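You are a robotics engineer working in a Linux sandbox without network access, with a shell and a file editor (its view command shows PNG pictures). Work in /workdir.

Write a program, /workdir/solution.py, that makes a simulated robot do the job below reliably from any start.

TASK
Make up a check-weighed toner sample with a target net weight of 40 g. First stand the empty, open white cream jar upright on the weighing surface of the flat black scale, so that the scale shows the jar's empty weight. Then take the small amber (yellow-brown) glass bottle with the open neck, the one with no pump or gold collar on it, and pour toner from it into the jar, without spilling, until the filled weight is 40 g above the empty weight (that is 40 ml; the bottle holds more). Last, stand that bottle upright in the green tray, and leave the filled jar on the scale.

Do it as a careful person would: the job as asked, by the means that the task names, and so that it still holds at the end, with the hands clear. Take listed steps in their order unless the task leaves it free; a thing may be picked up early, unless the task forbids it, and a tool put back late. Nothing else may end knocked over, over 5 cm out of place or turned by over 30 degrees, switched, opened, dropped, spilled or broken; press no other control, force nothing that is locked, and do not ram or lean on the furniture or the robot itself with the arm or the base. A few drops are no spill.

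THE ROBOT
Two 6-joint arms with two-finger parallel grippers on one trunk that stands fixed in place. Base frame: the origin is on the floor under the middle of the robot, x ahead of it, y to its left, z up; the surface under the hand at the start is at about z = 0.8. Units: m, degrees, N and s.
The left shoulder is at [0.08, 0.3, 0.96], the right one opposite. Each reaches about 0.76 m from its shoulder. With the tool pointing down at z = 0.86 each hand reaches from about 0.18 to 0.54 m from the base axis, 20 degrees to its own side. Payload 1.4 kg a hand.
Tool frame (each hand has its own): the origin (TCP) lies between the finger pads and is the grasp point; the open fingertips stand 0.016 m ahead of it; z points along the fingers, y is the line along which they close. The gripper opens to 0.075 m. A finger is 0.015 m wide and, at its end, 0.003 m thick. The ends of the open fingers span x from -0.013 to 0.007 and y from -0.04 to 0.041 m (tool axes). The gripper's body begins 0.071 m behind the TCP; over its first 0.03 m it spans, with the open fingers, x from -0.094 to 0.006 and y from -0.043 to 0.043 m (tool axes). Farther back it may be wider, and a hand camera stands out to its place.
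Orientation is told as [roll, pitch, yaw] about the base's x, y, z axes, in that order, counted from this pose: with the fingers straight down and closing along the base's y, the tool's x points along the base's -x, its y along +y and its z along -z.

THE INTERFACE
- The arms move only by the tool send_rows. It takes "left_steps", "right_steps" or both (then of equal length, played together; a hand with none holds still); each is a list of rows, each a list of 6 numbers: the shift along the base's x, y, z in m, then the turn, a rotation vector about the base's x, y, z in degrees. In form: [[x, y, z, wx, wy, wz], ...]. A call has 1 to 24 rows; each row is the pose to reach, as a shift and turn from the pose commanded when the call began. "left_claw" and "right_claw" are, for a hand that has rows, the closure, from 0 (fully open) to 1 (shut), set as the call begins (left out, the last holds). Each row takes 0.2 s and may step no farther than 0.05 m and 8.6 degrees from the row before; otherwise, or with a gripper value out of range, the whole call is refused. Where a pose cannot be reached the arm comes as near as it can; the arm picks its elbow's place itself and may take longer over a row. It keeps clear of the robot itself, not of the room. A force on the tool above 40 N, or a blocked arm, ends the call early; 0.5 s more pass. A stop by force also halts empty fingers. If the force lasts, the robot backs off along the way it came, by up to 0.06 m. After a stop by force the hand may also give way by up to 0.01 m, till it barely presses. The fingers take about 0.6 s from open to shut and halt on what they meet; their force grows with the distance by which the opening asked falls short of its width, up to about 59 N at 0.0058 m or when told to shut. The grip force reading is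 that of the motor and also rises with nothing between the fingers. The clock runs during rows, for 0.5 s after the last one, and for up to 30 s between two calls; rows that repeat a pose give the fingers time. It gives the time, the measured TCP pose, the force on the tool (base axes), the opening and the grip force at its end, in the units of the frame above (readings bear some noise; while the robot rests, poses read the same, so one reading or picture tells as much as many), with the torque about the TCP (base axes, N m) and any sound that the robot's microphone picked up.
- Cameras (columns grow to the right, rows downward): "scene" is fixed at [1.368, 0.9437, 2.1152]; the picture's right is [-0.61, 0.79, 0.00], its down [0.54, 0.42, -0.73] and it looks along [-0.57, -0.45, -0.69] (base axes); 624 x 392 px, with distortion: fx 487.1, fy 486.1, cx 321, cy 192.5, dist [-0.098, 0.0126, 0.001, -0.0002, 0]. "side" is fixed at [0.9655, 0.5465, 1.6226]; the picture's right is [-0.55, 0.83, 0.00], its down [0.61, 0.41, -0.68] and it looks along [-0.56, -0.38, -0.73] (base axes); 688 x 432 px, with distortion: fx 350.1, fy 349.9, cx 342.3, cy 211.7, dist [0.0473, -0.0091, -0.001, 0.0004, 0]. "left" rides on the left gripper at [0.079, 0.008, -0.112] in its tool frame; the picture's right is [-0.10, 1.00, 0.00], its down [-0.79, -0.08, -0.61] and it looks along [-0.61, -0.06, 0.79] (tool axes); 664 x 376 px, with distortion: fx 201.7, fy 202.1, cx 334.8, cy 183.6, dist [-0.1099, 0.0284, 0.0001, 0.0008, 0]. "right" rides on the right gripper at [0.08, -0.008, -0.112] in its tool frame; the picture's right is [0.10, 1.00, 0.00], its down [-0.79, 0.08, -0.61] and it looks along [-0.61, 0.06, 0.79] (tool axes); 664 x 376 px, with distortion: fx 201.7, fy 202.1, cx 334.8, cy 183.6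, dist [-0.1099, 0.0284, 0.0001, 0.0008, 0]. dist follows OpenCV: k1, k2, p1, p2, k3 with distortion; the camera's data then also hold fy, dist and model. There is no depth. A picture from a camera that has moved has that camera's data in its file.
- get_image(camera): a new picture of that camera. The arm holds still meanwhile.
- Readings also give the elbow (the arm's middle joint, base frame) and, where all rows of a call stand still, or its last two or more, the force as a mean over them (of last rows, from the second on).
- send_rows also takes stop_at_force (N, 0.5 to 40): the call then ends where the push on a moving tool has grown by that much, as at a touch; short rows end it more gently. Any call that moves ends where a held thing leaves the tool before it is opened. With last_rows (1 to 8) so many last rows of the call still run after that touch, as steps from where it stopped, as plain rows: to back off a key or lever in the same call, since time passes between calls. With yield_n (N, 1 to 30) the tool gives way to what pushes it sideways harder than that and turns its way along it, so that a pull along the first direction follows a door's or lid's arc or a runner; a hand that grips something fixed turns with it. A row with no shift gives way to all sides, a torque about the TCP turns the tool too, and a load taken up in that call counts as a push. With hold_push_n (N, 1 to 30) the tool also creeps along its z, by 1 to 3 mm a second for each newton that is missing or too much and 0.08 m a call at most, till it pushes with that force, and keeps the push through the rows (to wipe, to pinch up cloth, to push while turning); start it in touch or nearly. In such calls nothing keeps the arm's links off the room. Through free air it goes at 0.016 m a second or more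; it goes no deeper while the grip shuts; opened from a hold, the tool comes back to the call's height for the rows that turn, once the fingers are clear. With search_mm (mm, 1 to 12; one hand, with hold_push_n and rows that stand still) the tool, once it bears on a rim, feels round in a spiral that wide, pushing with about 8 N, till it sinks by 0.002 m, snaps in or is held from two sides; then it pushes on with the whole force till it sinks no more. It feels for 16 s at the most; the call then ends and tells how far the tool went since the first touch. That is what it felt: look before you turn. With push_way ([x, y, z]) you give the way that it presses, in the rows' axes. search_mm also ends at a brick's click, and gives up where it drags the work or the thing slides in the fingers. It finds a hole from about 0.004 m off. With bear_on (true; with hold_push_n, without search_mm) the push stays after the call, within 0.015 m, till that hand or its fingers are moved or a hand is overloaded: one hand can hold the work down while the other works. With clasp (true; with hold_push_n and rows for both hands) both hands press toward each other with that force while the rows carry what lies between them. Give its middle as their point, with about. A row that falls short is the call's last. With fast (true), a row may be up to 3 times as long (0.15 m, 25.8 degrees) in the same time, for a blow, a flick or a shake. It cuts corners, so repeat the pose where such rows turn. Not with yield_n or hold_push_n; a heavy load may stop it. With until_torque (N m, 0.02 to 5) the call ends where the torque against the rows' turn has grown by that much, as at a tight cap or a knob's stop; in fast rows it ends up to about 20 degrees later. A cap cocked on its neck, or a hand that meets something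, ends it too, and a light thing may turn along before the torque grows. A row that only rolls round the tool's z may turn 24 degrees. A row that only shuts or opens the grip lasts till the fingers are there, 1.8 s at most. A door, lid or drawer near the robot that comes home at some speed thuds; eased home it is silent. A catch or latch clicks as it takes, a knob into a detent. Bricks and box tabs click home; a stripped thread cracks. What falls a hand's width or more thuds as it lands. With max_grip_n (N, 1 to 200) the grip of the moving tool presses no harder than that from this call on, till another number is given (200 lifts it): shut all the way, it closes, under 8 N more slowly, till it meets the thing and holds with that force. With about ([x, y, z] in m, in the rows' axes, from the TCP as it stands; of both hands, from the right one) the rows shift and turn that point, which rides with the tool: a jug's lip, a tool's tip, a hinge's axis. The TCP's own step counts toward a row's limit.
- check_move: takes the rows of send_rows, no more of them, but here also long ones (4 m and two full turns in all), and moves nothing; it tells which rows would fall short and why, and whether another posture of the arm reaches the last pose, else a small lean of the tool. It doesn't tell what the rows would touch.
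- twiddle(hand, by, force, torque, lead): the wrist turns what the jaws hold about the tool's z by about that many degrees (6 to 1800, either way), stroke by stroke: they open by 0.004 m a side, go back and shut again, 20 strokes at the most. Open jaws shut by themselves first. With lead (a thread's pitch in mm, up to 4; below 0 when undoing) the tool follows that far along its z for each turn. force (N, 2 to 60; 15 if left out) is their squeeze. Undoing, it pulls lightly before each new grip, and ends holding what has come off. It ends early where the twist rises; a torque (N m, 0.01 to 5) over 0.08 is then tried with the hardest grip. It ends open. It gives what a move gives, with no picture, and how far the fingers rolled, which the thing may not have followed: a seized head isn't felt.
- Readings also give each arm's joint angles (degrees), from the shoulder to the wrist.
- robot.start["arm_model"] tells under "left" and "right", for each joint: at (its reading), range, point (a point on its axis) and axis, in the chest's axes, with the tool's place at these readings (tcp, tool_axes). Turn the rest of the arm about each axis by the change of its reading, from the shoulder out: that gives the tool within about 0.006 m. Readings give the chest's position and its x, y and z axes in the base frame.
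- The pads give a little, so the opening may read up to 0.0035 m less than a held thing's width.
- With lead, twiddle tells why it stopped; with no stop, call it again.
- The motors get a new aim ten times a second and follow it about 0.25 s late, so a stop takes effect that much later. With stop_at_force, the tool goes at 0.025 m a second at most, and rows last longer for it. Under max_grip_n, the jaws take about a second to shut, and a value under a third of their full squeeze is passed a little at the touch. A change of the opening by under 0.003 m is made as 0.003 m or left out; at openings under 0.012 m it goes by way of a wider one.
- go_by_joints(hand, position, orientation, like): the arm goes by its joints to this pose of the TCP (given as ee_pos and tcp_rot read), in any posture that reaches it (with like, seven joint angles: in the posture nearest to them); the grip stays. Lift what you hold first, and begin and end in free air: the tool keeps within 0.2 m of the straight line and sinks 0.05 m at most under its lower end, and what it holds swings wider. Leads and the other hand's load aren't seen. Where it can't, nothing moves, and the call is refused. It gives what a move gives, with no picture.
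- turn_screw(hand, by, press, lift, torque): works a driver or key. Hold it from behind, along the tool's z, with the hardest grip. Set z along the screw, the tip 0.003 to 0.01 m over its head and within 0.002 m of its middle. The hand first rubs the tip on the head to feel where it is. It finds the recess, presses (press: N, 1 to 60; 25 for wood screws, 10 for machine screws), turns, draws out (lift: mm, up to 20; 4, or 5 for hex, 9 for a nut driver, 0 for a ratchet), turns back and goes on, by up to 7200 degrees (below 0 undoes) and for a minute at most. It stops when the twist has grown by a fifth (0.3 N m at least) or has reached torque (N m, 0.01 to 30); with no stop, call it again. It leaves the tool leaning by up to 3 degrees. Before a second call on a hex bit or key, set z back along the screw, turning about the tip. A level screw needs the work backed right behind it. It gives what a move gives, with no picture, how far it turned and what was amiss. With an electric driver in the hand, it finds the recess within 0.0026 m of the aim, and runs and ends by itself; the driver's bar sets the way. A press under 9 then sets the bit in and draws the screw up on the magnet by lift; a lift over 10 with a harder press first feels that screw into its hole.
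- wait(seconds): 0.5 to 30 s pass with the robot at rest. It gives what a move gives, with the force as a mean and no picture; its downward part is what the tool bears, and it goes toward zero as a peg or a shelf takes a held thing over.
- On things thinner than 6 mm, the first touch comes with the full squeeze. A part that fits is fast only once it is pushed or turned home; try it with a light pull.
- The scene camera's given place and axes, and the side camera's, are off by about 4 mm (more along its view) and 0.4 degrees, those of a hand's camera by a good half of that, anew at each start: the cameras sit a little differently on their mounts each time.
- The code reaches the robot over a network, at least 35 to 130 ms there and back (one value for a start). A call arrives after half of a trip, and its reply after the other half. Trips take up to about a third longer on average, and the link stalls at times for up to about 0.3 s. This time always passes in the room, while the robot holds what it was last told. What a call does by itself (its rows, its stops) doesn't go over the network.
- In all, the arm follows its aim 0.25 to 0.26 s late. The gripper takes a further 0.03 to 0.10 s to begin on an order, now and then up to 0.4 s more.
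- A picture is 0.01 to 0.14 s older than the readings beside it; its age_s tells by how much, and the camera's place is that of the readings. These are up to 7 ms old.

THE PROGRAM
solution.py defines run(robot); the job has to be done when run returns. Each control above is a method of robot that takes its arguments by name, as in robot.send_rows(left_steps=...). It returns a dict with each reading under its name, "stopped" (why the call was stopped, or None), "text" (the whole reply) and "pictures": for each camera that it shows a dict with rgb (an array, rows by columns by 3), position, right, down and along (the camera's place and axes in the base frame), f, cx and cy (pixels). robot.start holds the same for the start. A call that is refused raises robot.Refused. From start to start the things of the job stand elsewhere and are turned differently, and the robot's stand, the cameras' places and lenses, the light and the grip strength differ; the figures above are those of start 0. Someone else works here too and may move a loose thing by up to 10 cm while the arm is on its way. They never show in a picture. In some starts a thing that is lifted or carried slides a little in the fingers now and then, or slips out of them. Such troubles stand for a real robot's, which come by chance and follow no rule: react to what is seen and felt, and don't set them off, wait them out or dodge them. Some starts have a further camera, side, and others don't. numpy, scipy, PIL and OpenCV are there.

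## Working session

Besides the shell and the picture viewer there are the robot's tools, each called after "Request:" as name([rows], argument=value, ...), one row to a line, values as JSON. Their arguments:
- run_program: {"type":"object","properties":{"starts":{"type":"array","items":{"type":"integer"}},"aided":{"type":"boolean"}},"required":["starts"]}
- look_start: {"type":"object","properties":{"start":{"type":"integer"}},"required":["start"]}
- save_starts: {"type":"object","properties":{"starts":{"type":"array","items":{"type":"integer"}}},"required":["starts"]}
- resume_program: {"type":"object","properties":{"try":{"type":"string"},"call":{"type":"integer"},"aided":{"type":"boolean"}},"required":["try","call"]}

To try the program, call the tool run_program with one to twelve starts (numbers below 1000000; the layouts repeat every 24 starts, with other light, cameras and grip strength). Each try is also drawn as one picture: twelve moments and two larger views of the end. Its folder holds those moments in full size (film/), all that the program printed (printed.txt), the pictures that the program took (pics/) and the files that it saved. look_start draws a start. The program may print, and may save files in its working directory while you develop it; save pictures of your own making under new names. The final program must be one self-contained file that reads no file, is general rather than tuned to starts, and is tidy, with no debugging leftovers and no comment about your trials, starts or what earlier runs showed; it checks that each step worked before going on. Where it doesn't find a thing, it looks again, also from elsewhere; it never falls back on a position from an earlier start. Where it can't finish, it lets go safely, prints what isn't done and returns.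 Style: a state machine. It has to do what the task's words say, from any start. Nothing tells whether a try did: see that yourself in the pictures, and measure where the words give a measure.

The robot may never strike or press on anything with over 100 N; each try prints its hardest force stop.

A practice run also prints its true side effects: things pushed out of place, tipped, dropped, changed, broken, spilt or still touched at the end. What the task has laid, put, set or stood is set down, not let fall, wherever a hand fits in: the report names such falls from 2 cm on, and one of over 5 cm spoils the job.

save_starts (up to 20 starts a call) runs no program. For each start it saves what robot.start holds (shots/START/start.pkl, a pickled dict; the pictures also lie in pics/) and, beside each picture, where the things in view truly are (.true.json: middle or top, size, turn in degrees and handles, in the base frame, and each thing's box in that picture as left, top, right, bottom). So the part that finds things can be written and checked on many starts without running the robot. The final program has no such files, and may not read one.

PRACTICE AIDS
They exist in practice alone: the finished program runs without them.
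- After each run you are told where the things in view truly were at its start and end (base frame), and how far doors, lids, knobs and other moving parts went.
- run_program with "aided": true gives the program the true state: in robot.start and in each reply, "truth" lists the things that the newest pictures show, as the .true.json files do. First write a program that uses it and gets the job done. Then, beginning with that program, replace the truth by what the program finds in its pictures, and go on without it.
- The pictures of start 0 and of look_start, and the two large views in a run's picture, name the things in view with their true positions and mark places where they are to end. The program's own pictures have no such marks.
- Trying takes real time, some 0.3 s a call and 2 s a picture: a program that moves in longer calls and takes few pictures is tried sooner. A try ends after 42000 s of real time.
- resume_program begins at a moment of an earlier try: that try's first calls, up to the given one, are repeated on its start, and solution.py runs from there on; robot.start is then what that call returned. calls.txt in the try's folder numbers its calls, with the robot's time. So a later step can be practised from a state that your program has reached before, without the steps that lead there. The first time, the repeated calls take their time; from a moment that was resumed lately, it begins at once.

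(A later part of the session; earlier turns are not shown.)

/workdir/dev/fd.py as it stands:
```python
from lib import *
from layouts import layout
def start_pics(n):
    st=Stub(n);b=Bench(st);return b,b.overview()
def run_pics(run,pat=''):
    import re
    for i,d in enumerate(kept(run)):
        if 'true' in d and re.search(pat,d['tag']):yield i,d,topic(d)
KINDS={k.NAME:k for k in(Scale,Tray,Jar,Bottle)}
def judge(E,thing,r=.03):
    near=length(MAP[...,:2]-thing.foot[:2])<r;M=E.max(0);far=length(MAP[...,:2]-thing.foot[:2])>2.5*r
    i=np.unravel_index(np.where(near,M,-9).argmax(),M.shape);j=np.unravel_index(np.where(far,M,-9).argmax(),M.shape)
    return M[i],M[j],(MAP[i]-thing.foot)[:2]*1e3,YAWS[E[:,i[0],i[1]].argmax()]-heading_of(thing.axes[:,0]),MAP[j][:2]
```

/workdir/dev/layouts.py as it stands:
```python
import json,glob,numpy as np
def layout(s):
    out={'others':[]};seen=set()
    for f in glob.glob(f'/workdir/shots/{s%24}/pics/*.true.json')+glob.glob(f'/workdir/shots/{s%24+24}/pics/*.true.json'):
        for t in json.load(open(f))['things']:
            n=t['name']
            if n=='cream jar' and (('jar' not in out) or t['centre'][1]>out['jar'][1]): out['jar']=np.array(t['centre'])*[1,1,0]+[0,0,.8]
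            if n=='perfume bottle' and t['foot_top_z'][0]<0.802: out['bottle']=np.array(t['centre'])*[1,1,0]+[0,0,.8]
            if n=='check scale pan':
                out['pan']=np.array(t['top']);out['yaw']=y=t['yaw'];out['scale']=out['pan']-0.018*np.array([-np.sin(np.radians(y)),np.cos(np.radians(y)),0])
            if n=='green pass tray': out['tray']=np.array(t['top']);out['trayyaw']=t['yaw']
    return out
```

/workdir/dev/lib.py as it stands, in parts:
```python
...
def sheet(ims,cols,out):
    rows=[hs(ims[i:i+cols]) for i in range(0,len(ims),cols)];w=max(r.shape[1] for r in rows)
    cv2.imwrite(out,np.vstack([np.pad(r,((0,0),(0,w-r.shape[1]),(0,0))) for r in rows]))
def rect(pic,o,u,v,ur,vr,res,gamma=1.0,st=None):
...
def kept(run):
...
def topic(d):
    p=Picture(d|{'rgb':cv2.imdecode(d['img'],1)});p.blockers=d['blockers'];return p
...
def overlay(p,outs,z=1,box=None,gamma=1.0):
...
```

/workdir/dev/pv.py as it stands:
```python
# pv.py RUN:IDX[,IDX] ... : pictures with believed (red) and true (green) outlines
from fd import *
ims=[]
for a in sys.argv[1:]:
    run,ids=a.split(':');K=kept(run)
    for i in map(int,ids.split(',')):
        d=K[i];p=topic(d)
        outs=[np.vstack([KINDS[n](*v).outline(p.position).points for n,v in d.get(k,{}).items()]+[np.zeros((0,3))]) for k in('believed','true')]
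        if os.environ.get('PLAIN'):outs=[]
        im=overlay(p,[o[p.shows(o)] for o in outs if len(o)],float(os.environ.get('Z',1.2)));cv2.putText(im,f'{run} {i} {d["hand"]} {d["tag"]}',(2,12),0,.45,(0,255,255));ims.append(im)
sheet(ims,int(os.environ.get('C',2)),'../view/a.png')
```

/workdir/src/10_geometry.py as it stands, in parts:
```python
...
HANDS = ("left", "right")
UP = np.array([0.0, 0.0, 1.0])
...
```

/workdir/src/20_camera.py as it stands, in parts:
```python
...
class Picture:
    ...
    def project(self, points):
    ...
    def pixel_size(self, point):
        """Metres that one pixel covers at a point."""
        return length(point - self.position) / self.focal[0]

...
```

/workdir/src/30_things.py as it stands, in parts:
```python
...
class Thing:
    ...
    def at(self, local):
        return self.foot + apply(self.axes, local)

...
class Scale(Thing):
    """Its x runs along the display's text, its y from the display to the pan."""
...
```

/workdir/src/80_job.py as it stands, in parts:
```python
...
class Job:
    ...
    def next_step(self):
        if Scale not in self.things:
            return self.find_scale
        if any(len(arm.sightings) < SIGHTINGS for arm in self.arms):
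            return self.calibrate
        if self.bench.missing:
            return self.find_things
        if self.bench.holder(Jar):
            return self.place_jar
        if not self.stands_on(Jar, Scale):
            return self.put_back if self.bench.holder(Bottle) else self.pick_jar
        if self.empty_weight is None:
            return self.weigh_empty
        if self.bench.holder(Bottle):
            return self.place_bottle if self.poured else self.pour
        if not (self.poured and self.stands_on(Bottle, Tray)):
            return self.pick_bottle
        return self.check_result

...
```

```bash
cd /workdir; for s in 24 40 32 25; do echo "== $s"; dev/lg 015_start$s . 1000 | grep -E 'FOUND|TROUBLE|guess|confirm|lacks|off centre|scale err|POUR|TOUCH|CHECK|END|plan p|   [lr] t='; done
```

```text
== 24
  guess scale [0.41  0.145 0.8  ] 0.58
  FOUND scale 2 [0.4   0.135 0.8  ] -95 [12. 11.  0.] -95
  guess tray [0.73  0.145 0.8  ] 0.67
  FOUND tray 21 [0.7325 0.1526 0.8   ] -110 [-1. -3.  0.] 70
  guess bottle [ 0.765 -0.18   0.8  ] 0.35
  guess bottle [0.365 0.385 0.8  ] 0.2
  FOUND bottle 26 [0.3675 0.39   0.8   ] -180 [-1. -2. -0.] 0
  guess jar [ 0.33  -0.175  0.8  ] 0.63
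  FOUND jar 30 [ 0.3306 -0.1835  0.8   ] -180 [-1.  5. -0.] 0
  scale err [-1.8  0.5  0. ]
TROUBLE the jar is not seen where it was
  guess jar [ 0.275 -0.14   0.8  ] 0.63
  FOUND jar 36 [ 0.2767 -0.1426  0.8   ] -180 [ 0.  2. -0.] 0
  scale err [-1.8  0.5  0. ]
  off centre [ 0.0028 -0.0017 -0.0034]
  plan put left 0.26 (59, 10, 109) [ 22.  16. 107.  29.  88.  -0.]
  confirm scale [ 1. -1.  0.] 0.74 0.74
  off centre [-0.0009 -0.0001 -0.0004]
   l t=235.5 n=9 p=[0.3641 0.3896 0.9033] miss=[ 2.7  0.2  2.2  0.2 -0.5  0.3] lead=[-2.  0. 10.] gap=0.0 stopped in row 8 (left hand): the held thing left the tool; the 
TROUBLE the bottle slipped out of the left hand
  guess bottle [0.355 0.385 0.8  ] 0.31
  FOUND bottle 60 [0.3572 0.3855 0.8   ] -180 [-2. -1. -0.] 0
  scale err [-1.8  0.5  0. ]
  off centre [-0.0001  0.0001  0.0008]
  plan pour [84.  0.  0.  0.] left 0.28 (14, 4, 103) [ 19.  31.  80.  69.  85. 104.]
  confirm scale [-4. -1.  0.] 0.85 0.85
  route lacks 0.006662512228342889
  POUR 58.0 57.7 0.0 292.1
  POUR 67.0 65.8 0.0 296.6
  POUR 76.0 74.3 2.0 302.4
  POUR 85.0 83.1 20.0 311.2
  POUR 92.5 90.6 34.7 320.0
  POUR 94.5 93.0 35.0 325.2
  POUR 96.4 94.6 38.0 330.5
  POUR 97.1 95.5 39.0 335.6
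  POUR 97.7 96.0 40.0 340.6
  route lacks 0.003845580380884752
  plan put left 0.01 (12, 18, 98) [13. 59. 49. 17. 87.  1.]
  confirm tray [ 8. -3.  0.] 1.04 1.04
END real 1332 cpu 44 pics 127
== 40
  guess scale [0.59  0.035 0.8  ] 0.73
  FOUND scale 2 [0.6   0.035 0.8  ] -55 [-14.  -3.   0.] -51
  guess tray [0.76  0.275 0.8  ] 0.64
  FOUND tray 20 [0.7572 0.2714 0.8   ] -137 [-2.  2.  0.] -136
  guess bottle [0.335 0.25  0.8  ] 0.84
  FOUND bottle 24 [0.3378 0.2595 0.8   ] -180 [-3. -5. -0.] 0
  guess jar [ 0.725 -0.22   0.8  ] 0.6
  FOUND jar 28 [ 0.7286 -0.2183  0.8   ] -180 [ 1.  2. -0.] 0
  scale err [-1.2  1.1  0. ]
  off centre [-0.0014 -0.001  -0.0025]
  plan put right 0.25 (34, 10, 91) [34. 43. 74.  9. 89. -1.]
  confirm scale [-2. -1.  0.] 0.72 0.72
  off centre [ 0.0013  0.0003 -0.0016]
  plan pour [ 76.      0.    -30.      0.007] left 0.88 (10, 6, 149) [28. 53. 45. 56. 98. 85.]
  confirm scale [-2. -1.  0.] 0.9 0.9
  POUR 58.0 58.0 0.0 259.6
  POUR 67.0 66.5 0.0 264.3
  POUR 76.0 75.5 9.0 270.7
  POUR 85.0 84.8 27.0 278.6
  POUR 89.9 89.6 32.7 286.0
  POUR 92.6 92.5 37.0 291.8
  POUR 93.8 93.5 39.0 297.3
  POUR 94.4 94.1 40.0 302.9
  plan put left 0.01 (17, 17, 30) [ 4. 57. 55.  9. 95. -1.]
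  confirm tray [13.  4.  0.] 1.0 1.0
END real 1223 cpu 34 pics 111
== 32
  guess scale [ 0.37 -0.02  0.8 ] 0.38
  FOUND scale 2 [ 0.375 -0.03   0.8  ] -95 [-0.  1.  0.] -93
  guess tray [0.65 0.01 0.8 ] 0.7
  FOUND tray 20 [0.6574 0.009  0.8   ] -20 [-2. -2.  0.] -20
  guess bottle [0.35  0.255 0.8  ] 0.85
  FOUND bottle 24 [0.3531 0.2617 0.8   ] 180 [-3. -7. -0.] 0
  guess jar [ 0.295 -0.175  0.8  ] 0.81
  FOUND jar 28 [ 0.2951 -0.1773  0.8   ] -180 [-2.  3. -0.] 0
  scale err [-2.3  0.6  0. ]
  off centre [ 0.0003 -0.0018 -0.0022]
  plan put left 0.25 (44, 10, 87) [44. 32. 81. 41. 89.  0.]
  confirm scale [ 8. -0.  0.] 0.52 0.52
  off centre [-0.0004 -0.0006 -0.0025]
  plan pour [308.   0.   0.   0.] right 0.28 (14, 4, 40) [36. 36. 72. 71. 88. 89.]
  confirm scale [ 3. -0.  0.] 0.71 0.71
  POUR 58.0 58.1 0.0 248.7
  POUR 67.0 66.8 0.0 253.1
  POUR 76.0 75.7 9.0 258.9
  POUR 85.0 84.3 28.0 270.2
  POUR 89.5 88.9 32.7 275.7
  POUR 92.2 91.9 34.0 281.0
  POUR 94.5 94.0 39.0 286.2
  POUR 95.1 94.7 41.0 291.3
  plan put right 0.01 (16, 18, 62) [27. 56. 54. 16. 91.  2.]
  confirm tray [ 8. -4.  0.] 1.01 1.01
END real 1241 cpu 33 pics 107
== 25
  guess scale [ 0.45  -0.005  0.8  ] 0.52
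  FOUND scale 2 [ 0.445 -0.01   0.8  ] -95 [2. 4. 0.] -93
  guess tray [0.72  0.005 0.8  ] 0.66
  FOUND tray 21 [0.7246 0.0096 0.8   ] -105 [1. 3. 0.] 76
  guess bottle [0.54 0.15 0.8 ] 0.84
  FOUND bottle 25 [0.5496 0.1547 0.8   ] -180 [-4. -3. -0.] 0
  guess jar [ 0.385 -0.16   0.8  ] 0.54
  FOUND jar 29 [ 0.3925 -0.1591  0.8   ] 180 [ 1.  2. -0.] 0
  scale err [-1.  -0.1  0. ]
  off centre [ 0.0013 -0.0001 -0.0018]
   l t=169.5 n=10 p=[ 0.3887 -0.1463  0.8832] miss=[-3.1  0.3 10.5 -0.9 -0.4  0.3] lead=[ 4.  0. 10.] gap=0.033 stopped in row 9 (left hand): the held thing left the tool
TROUBLE the jar slipped out of the left hand
  guess jar [ 0.385 -0.145  0.8  ] 0.51
  FOUND jar 37 [ 0.3848 -0.1464  0.8   ] -180 [ 1.  1. -0.] 0
  scale err [-1.  -0.1  0. ]
  off centre [ 0.0022  0.0002 -0.0011]
  plan put left 0.25 (33, 10, 105) [38. 39. 72. 40. 91. -5.]
  confirm scale [2. 6. 0.] 0.69 0.69
TROUBLE the bottle is not seen where it was
  guess bottle [0.54 0.15 0.8 ] 0.88
  FOUND bottle 58 [0.5488 0.1543 0.8   ] 180 [-3. -2. -0.] 0
  scale err [-1.  -0.1  0. ]
  off centre [ 0.0001  0.0012 -0.0017]
  plan pour [ 64.      0.    -20.      0.007] left 0.62 (17, 8, 99) [37. 45. 55. 63. 94. 85.]
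  confirm scale [2. 1. 0.] 0.77 0.77
  POUR 58.0 57.1 0.0 331.4
  POUR 67.0 65.6 0.0 336.0
  POUR 76.0 74.3 0.0 340.5
  POUR 85.0 83.5 16.0 347.8
  POUR 94.0 92.3 33.0 356.6
  POUR 96.6 95.2 33.0 362.0
  POUR 99.2 97.5 35.7 368.6
  POUR 100.9 99.1 37.0 373.7
  POUR 102.0 100.4 39.0 378.8
  POUR 102.6 100.9 40.0 383.9
  plan put left 0.16 (11, 18, 57) [21. 56. 63. -6. 91. -5.]
  confirm tray [-15.  10.   0.] 0.92 0.92
END real 1401 cpu 45 pics 128
```

View /workdir/runs/015_start32/film.png

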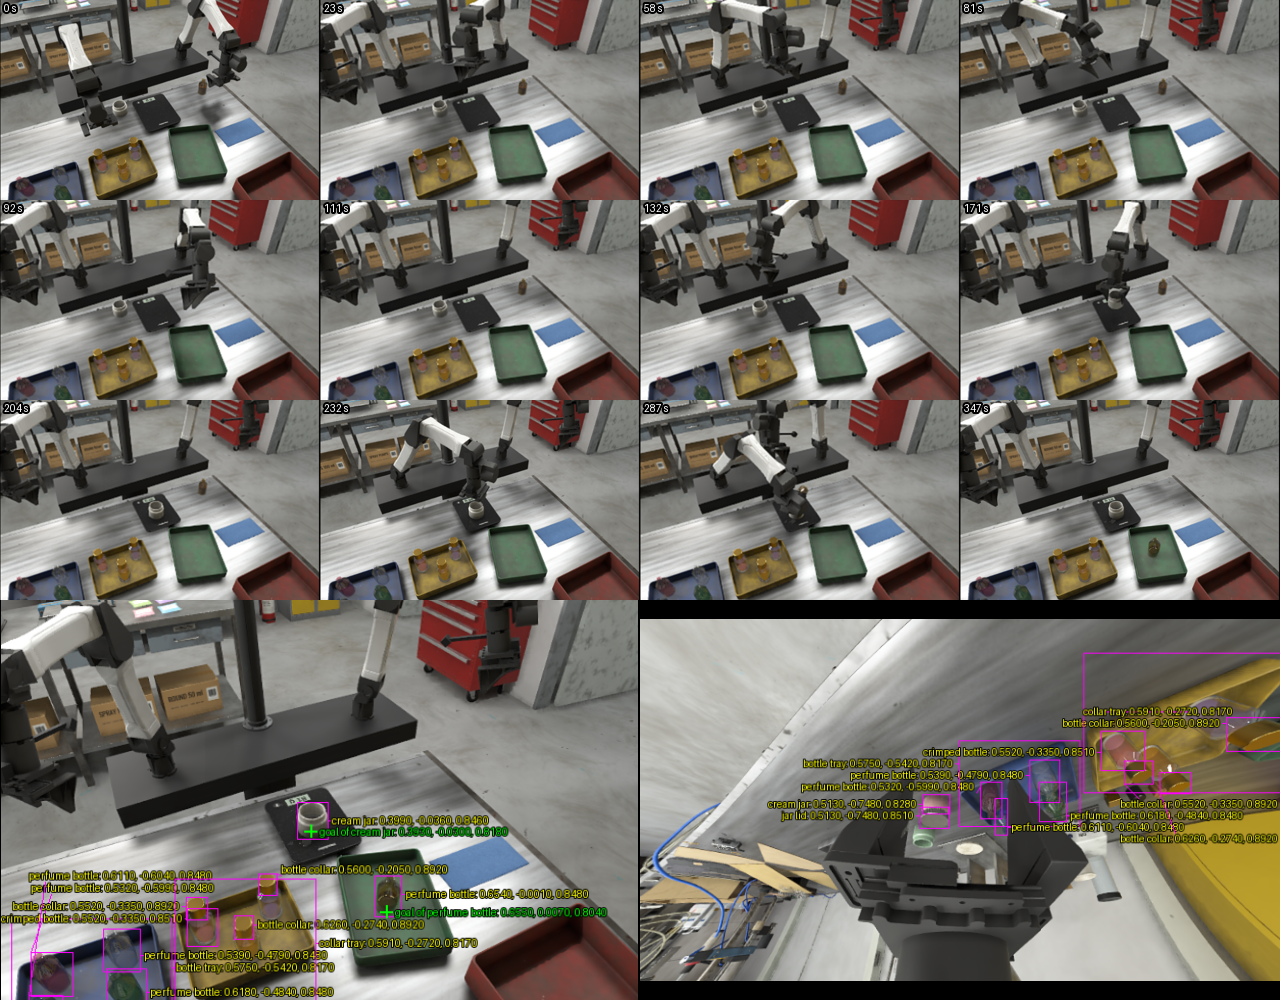

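```bash
cd /workdir
dev/lg 015_start25 'STATE pick_bottle' 16; cd dev; cat > fin.py <<'E'
from fd import *
ims=[]
for run in sys.argv[1:]:
    K=[d for d in kept(run) if 'check_result' in d['tag'] and d['hand'] in HANDS]
    if not K:continue
    d=K[-1];p=topic(d);s=Scale(*d['believed']['scale'])
    im=rect(p,s.at(.018*UP),s.axes[:,0],-s.axes[:,1],(-.11,.11),(-.11,.12),.00055,.7);cv2.putText(im,run,(2,12),0,.45,(0,255,255));ims.append(im)
sheet(ims,4,'../view/a.png')
E
python fin.py 015_start{24,40,32,25}; for s in 24 40 32 25; do echo == $s; grep -A300 'STATE pour' ../runs/015_start$s/log.txt | grep -E 'held err|track err|sight' | awk 'NR<6||NR%9==0' | tr -s ' ' | tr '\n' ';'; echo; grep '    read' ../runs/015_start$s/log.txt | awk '{printf "%s ",$2}'; echo; done
```

```text
STATE pick_bottle 245.8
  plan take the bottle right 0.13 (13, 12, 58) [ 54.  43.  78.   7. 124.  24.]
  refit bottle 0.4 1.0 [ 6.1  1.   0.  -2.2 -0.5]
    tint 0.52
TROUBLE the bottle is not seen where it was
STATE recover 252.8
STATE find_things 263.2
  guess bottle [0.54 0.15 0.8 ] 0.88
  recognise bottle 0.46 [0. 0. 0.]
  refit bottle 0.63 1.0 [ 5.4  3.1 -0.   0.6 -0.4]
    tint 0.83
  recognise bottle 0.48 [20.  5.  0.]
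  refit bottle 0.57 1.0 [-7.9  0.5 -0.1 -1.6 -1. ]
    tint 0.9
  FOUND bottle 58 [0.5488 0.1543 0.8   ] 180 [-3. -2. -0.] 0
  scale err [-1.  -0.1  0. ]
== 24
 held err 68 [-2. -1. 1.] 58 57.1; held err 69 [-2. -1. 1.] 58 57.1; held err 70 [-2. -1. 1.] 58 57.1; sight left 0.93 0.83 [ 1.6 -0.5 -0.2 0.1 0.1 0.1]; held err 71 [-2. -1. 1.] 58 57.1; held err 74 [-2. -0. 1.] 58 57.1; held err 83 [-3. -3. 1.] 74 74.3; held err 92 [-3. -3. 1.] 90 90.6; held err 101 [-4. -2. 1.] 92 93.0; held err 110 [-3. -2. 2.] 95 96.0; track err 121 [-13.9 1.4 -1.7];
40 40 40 40 40 40 40 40 40 40 40 40 40 42 42 55 57 59 60 60 71 73 74 75 75 75 75 75 78 78 78 79 79 79 80 80 80 80 80 80 80 80 80 80 80 
== 40
 held err 55 [-2. -0. 2.] 58 57.4; held err 56 [-2. -0. 2.] 58 57.4; held err 57 [-2. -0. 2.] 58 57.4; sight left 0.9 0.77 [ 1.3 0.1 0.7 -0. 0.1 0.2]; held err 58 [-3. -0. 2.] 58 57.4; held err 61 [-3. -0. 2.] 58 57.4; held err 70 [-3. -1. 2.] 78 75.5; held err 79 [-3. -1. 3.] 92 89.6; held err 88 [-3. 0. 4.] 96 93.5; held err 99 [-9. 0. 1.] 4 1.0;
None None None 40 40 40 40 40 40 40 40 40 40 40 40 48 49 49 64 66 67 67 71 72 73 73 77 77 77 79 79 79 80 80 80 80 80 80 None None None 80 80 80 80 80 
== 32
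 held err 52 [-2. 2. -1.] 57 57.3; held err 53 [-2. 2. -1.] 57 57.3; held err 54 [-2. 2. -1.] 57 57.3; sight right 0.96 0.82 [-0.2 0.8 -2.1 -0.2 -0.3 0.2]; held err 55 [-2. 2. -0.] 57 57.3; held err 58 [-2. 2. -0.] 57 57.3; held err 67 [-2. 3. 2.] 77 75.7; held err 76 [-1. 2. 3.] 86 84.3; held err 85 [-1. 2. 3.] 94 91.9; held err 94 [-2. 2. 3.] 61 59.3;
40 40 40 40 40 40 40 40 40 40 40 40 46 49 49 63 64 65 66 67 68 68 72 74 72 74 74 74 79 79 79 81 81 81 81 81 81 81 81 81 81 81 
== 25
 held err 66 [-0. -2. -1.] 54 57.1; held err 67 [-0. -2. -1.] 54 57.1; held err 68 [-0. -2. -1.] 54 57.1; sight left 0.93 0.75 [ 0.6 -0.6 -1.1 0.5 -0.2 0.1]; held err 69 [-1. -2. -1.] 54 57.0; held err 72 [-1. -2. -1.] 54 57.0; held err 81 [-4. -3. 1.] 72 74.3; held err 90 [-4. -2. 3.] 90 92.3; held err 99 [-3. -3. 3.] 92 97.5; held err 108 [-4. -2. 3.] 94 100.4; held err 119 [-3. -1. -4.] 16 6.6;
40 40 40 40 40 40 40 40 40 40 40 40 40 40 53 55 56 56 70 73 73 74 72 73 73 73 74 75 76 76 77 77 77 79 79 79 80 80 80 80 80 80 80 80 80 80 80 Traceback (most recent call last):
  File "/workdir/dev/fin.py", line 8, in <module>
    sheet(ims,4,'../view/a.png')
    ~~~~~^^^^^^^^^^^^^^^^^^^^^^^
  File "/workdir/dev/lib.py", line 10, in sheet
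    rows=[hs(ims[i:i+cols]) for i in range(0,len(ims),cols)];w=max(r.shape[1] for r in rows)
                                                               ~~~^^^^^^^^^^^^^^^^^^^^^^^^^^
ValueError: max() iterable argument is empty
```

View /workdir/view/a.png

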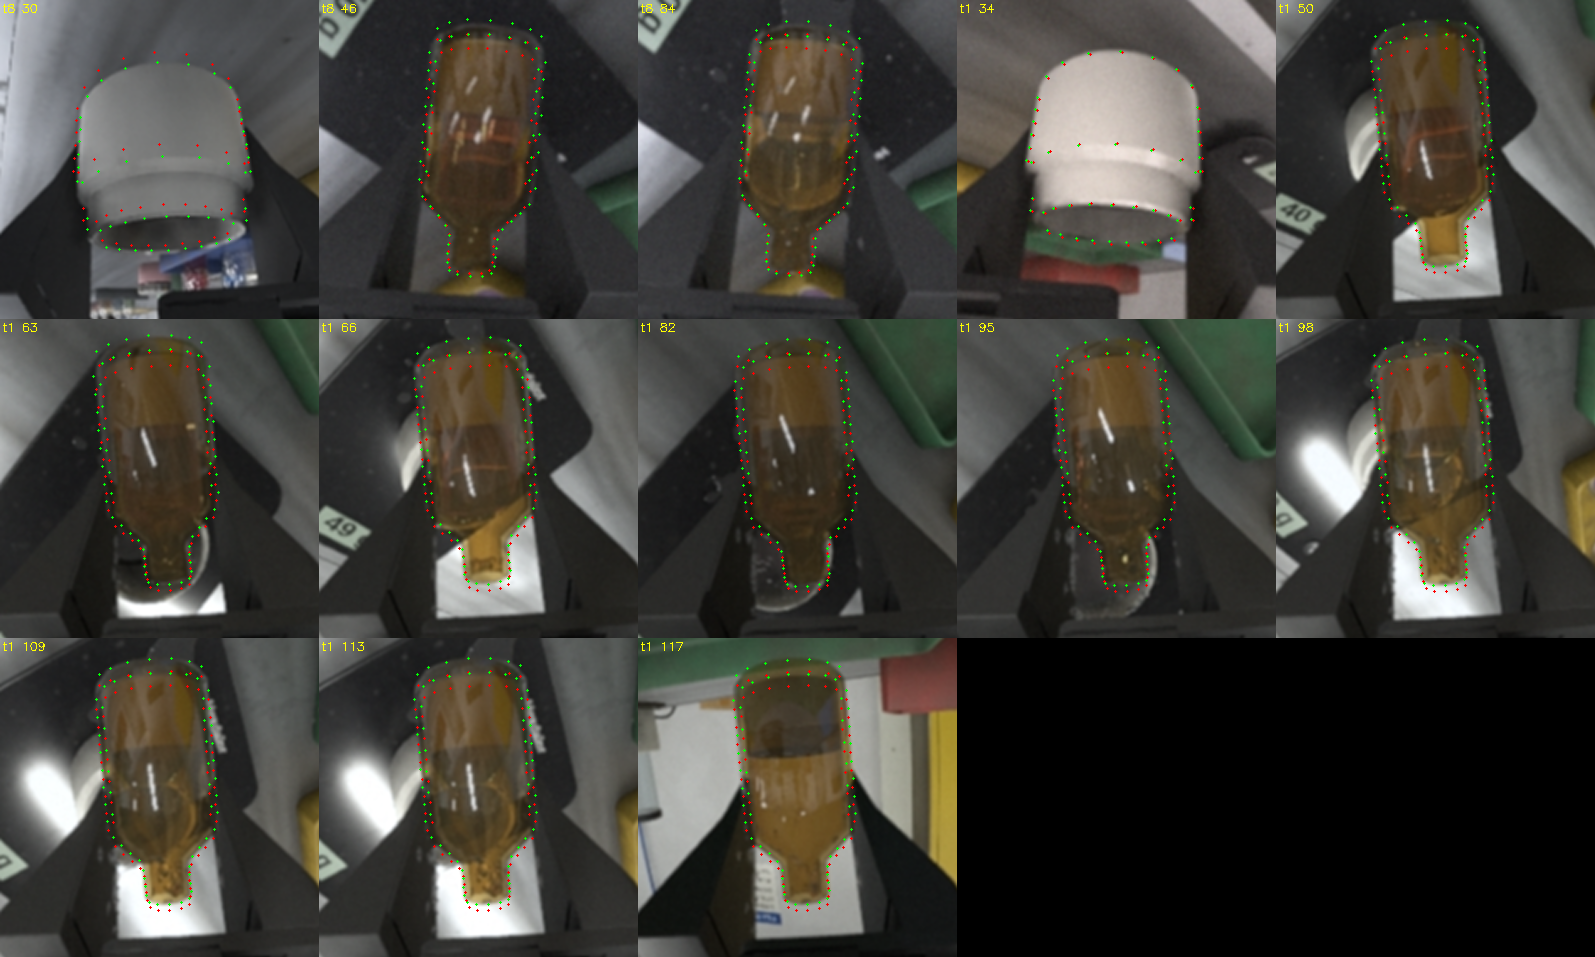

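```bash
cd /workdir/dev; sed -i "s/if 'check_result' in d\['tag'\] and/if 'weigh' in d['tag'] and/" fin.py; python fin.py 015_start{24,40,32,25}; ./lg 015_start25 'plan take the bottle left' 400 | grep -E 'held err|refit|POUR|STATE|track err|tint' | uniq -f3 | tr -s ' ' | cut -c1-70 | tr '\n' ';'; echo; ./lg 015_start40 'STATE place_bottle' 400 | tr -s ' ' | cut -c1-70 | tr '\n' ';'; ./lg 015_start24 'STATE place_bottle' 400 | tr -s ' ' | cut -c1-70 | tr '\n' ';'
```

```text
 refit bottle 0.54 1.0 [ 0. -2.8 0. -1.3 -0.2]; tint 0.91; track err 59 [-2.8 0.6 1.3]; refit bottle 0.56 1.0 [-2.5 0.4 0. -1.5 -0.3]; tint 0.89; track err 60 [-0.3 0.1 1.5]; refit bottle 0.49 1.0 [-0.4 -0.6 0. -1.1 -0.2]; tint 0.87; track err 61 [0.1 0.8 1.1]; refit bottle 0.6 1.0 [ 0.1 1.4 -0. -0.6 -0.4]; tint 0.88; track err 62 [-0. -0.6 0.6]; held err 63 [-4. -1. -3.] 4 2.7; refit bottle 0.57 1.0 [ 3. 0.3 0.4 -0.2 -0. ]; tint 0.86; held err 66 [-0. -2. -1.] 54 57.1; held err 69 [-1. -2. -1.] 54 57.0; refit jar 0.86 0.58 [-0.3 0. 0. -0. 0.2]; track err 70 [ 0.5 -0.3 0. ]; held err 71 [-1. -2. -1.] 54 57.0; refit bottle 0.49 1.0 [-1.4 -1.4 -0.8 2.9 -0. ]; tint 0.93; held err 74 [-3. -1. 1.] 55 57.1; POUR 58.0 57.1 0.0 331.4; held err 76 [-3. -1. 1.] 55 57.1; refit bottle 0.46 1.0 [-0.3 0.3 -0.2 0.2 -0. ]; tint 0.94; held err 77 [-5. -3. 2.] 63 65.6; POUR 67.0 65.6 0.0 336.0; held err 79 [-5. -3. 2.] 63 65.6; refit bottle 0.59 1.0 [ 1.5 0.4 -0.2 -1.2 -0. ]; tint 0.96; held err 80 [-4. -3. 1.] 72 74.3; POUR 76.0 74.3 0.0 340.5; held err 82 [-4. -3. 1.] 72 74.3; refit bottle 0.48 1.0 [ 0.7 -0.1 -1.3 0.1 -0. ]; tint 0.95; held err 83 [-4. -3. 2.] 81 83.5; POUR 85.0 83.5 16.0 347.8; held err 87 [-4. -3. 2.] 81 83.5; refit bottle 0.49 1.0 [ 1.3 -0.3 -1.9 -0.2 -0. ]; tint 0.95; held err 88 [-4. -2. 3.] 90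 92.3; POUR 94.0 92.3 33.0 356.6; held err 93 [-4. -2. 3.] 90 92.3; refit bottle 0.52 1.0 [ 1.3 0.3 -2.7 -0.9 -0. ]; tint 0.93; held err 94 [-4. -2. 2.] 89 95.2; POUR 96.6 95.2 33.0 362.0; held err 97 [-4. -2. 2.] 89 95.2; refit bottle 0.56 1.0 [ 1.7 0.2 -3.3 -0.5 -0. ]; tint 0.95; held err 98 [-3. -3. 3.] 92 97.5; POUR 99.2 97.5 35.7 368.6; held err 102 [-3. -3. 3.] 92 97.5; refit bottle 0.6 1.0 [ 1.7 0.3 -4.2 -0.7 -0. ]; tint 0.95; held err 103 [-3. -2. 2.] 93 99.1; POUR 100.9 99.1 37.0 373.7; held err 106 [-3. -2. 2.] 93 99.1; refit bottle 0.6 1.0 [ 1.5 0.3 -4.1 -0.6 -0. ]; tint 0.95; held err 107 [-4. -2. 3.] 94 100.4; POUR 102.0 100.4 39.0 378.8; held err 110 [-4. -2. 3.] 94 100.4; refit bottle 0.59 1.0 [ 1.2 0.3 -2.5 -0.3 -0. ]; tint 0.95; held err 111 [-3. -3. 2.] 95 100.9; POUR 102.6 100.9 40.0 383.9; held err 114 [-3. -1. 1.] 52 57.8;STATE place_bottle 390.5; held err 119 [-3. -1. -4.] 16 6.6; held err 121 [-3. -1. -3.] 13 3.3; refit bottle 0.54 1.0 [ 1.3 0.6 -3.2 0.5 -0. ]; tint 0.92; refit bottle 0.6 1.0 [ 7.9 -3.6 0. 1.4 -0.3]; tint 0.95; track err 122 [-2.7 -1.1 -1.4];STATE check_result 419.0;
STATE place_bottle 310.1; plan put left 0.01 (17, 17, 30) [ 4. 57. 55. 9. 95. -1.]; held err 99 [-9. 0. 1.] 4 1.0; held err 100 [-9. 0. 1.] 4 1.0; confirm tray [13. 4. 0.] 1.0 1.0; held err 101 [-9. 1. -1.] 3 0.3; refit bottle 0.56 1.0 [ 1.3 -0.8 -0.4 -1.5 -0. ]; tint 0.96; refit bottle 0.51 1.0 [-1.6 0.9 -0. 0.4 -0.1]; tint 0.88; track err 102 [-7.9 1.3 -0.4];STATE check_result 335.6;END real 1223 cpu 34 pics 111;STATE place_bottle 347.2; route lacks 0.003845580380884752; plan put left 0.01 (12, 18, 98) [13. 59. 49. 17. 87. 1.]; held err 118 [-5. -3. -2.] 1 0.9; held err 119 [-5. -3. -2.] 1 0.9; confirm tray [ 8. -3. 0.] 1.04 1.04; held err 120 [-4. -2. -3.] 1 1.0; refit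 bottle 0.52 1.0 [ 0.6 0.8 -0.5 -0.5 -0. ]; tint 0.96; refit bottle 0.54 1.0 [ 7.9 -3.1 0. 1.7 0.3]; tint 0.92; track err 121 [-13.9 1.4 -1.7];STATE check_result 378.3;END real 1332 cpu 44 pics 127;
```

View /workdir/view/a.png

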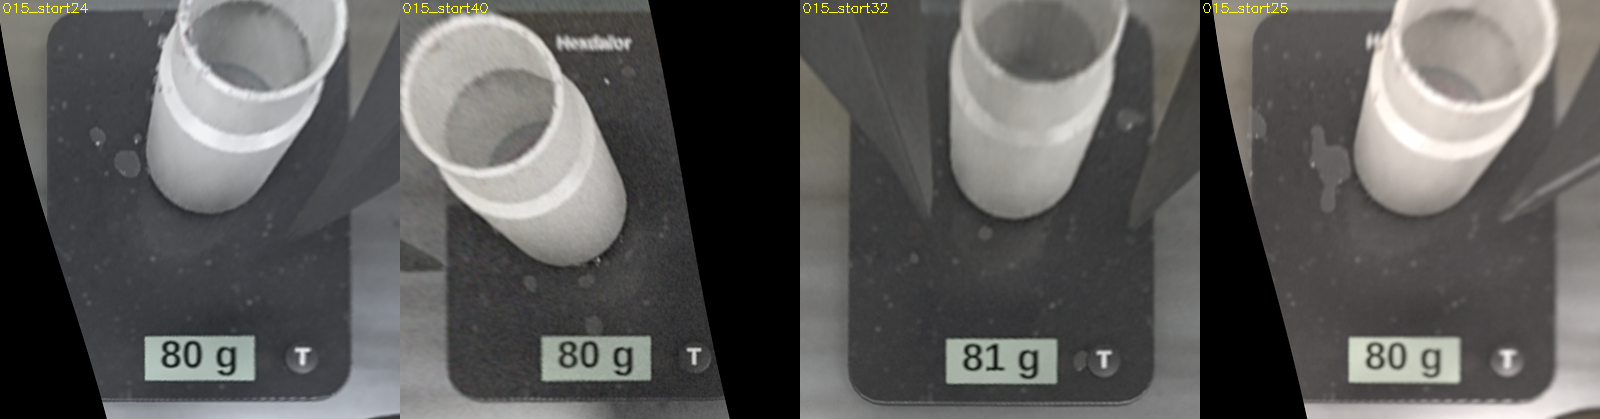

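```bash
cd /workdir/dev; cat > pp.py <<'E'
# pp.py RUN:i,j,.. crops round the jar's mouth
from fd import *
ims=[]
for a in sys.argv[1:]:
    run,ids=a.split(':');K=kept(run)
    for i in eval('['+ids+']'):
        d=K[i];p=topic(d);c=d['believed']['jar'][0]+.06*UP;s=int(.15/p.pixel_size(c))
        im=overlay(p,[],400/s,(p.project(c),s,s),.75)[:399,:399][::-1,::-1].copy();cv2.putText(im,f'{run} {i} {d["hand"]}',(2,12),0,.45,(0,255,255));ims.append(im)
sheet(ims,4,'../view/a.png')
E
python pp.py 015_start25:80,83,88,98 015_start24:81,84,90,95 015_start32:65,69,77,85
```

```text
(no output)
```

View /workdir/view/a.png

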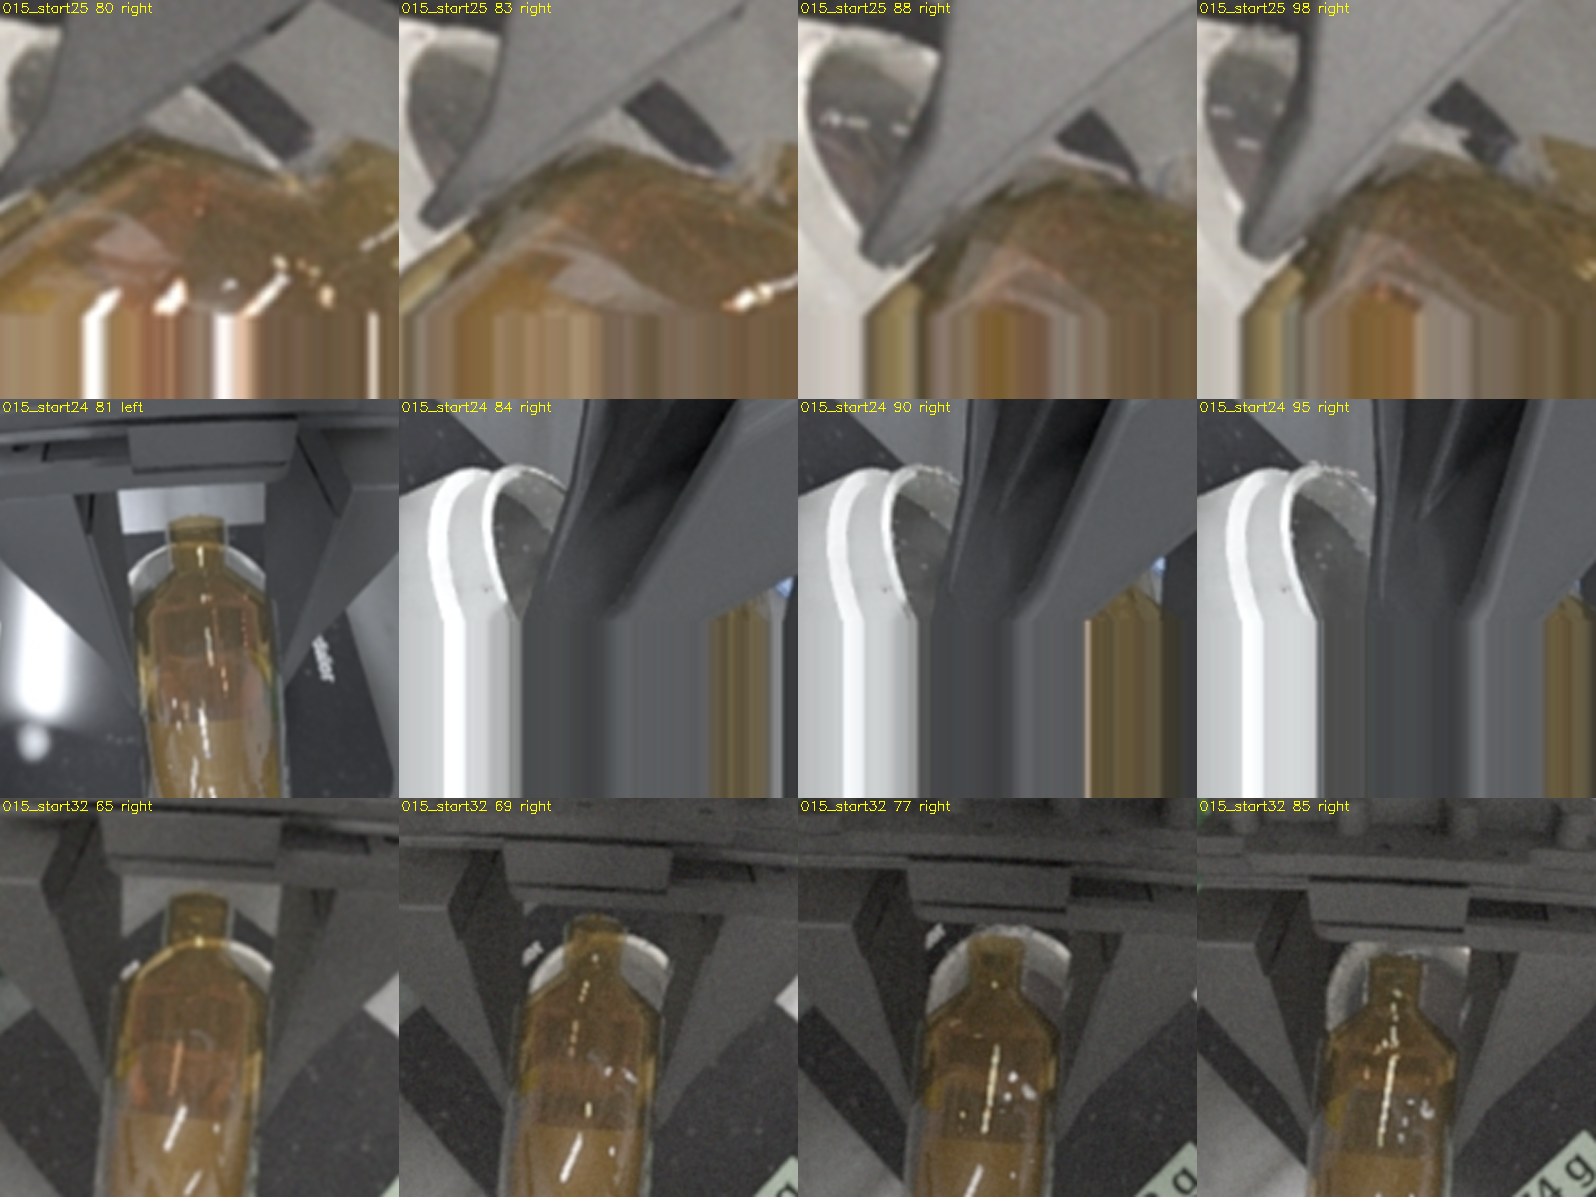

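```bash
cd /workdir/dev; python - <<'E'
from fd import *
d=kept('015_start25')[100]
print([t for t in d['truth'] if t['name'] in('cream jar','perfume bottle')][:2])
E
python pv.py 015_start25:54,70 015_start24:121,24
```

```text
[{'name': 'cream jar', 'centre': [0.473, -0.013, 0.846], 'size': [0.068, 0.068, 0.056], 'yaw': 114.0, 'tilt': 0, 'foot_top_z': [0.818, 0.874]}, {'name': 'perfume bottle', 'centre': [0.453, -0.05, 0.916], 'size': [0.044, 0.044, 0.088], 'yaw': -29.0, 'tilt': 92, 'foot_top_z': [0.886, 0.945]}]
```

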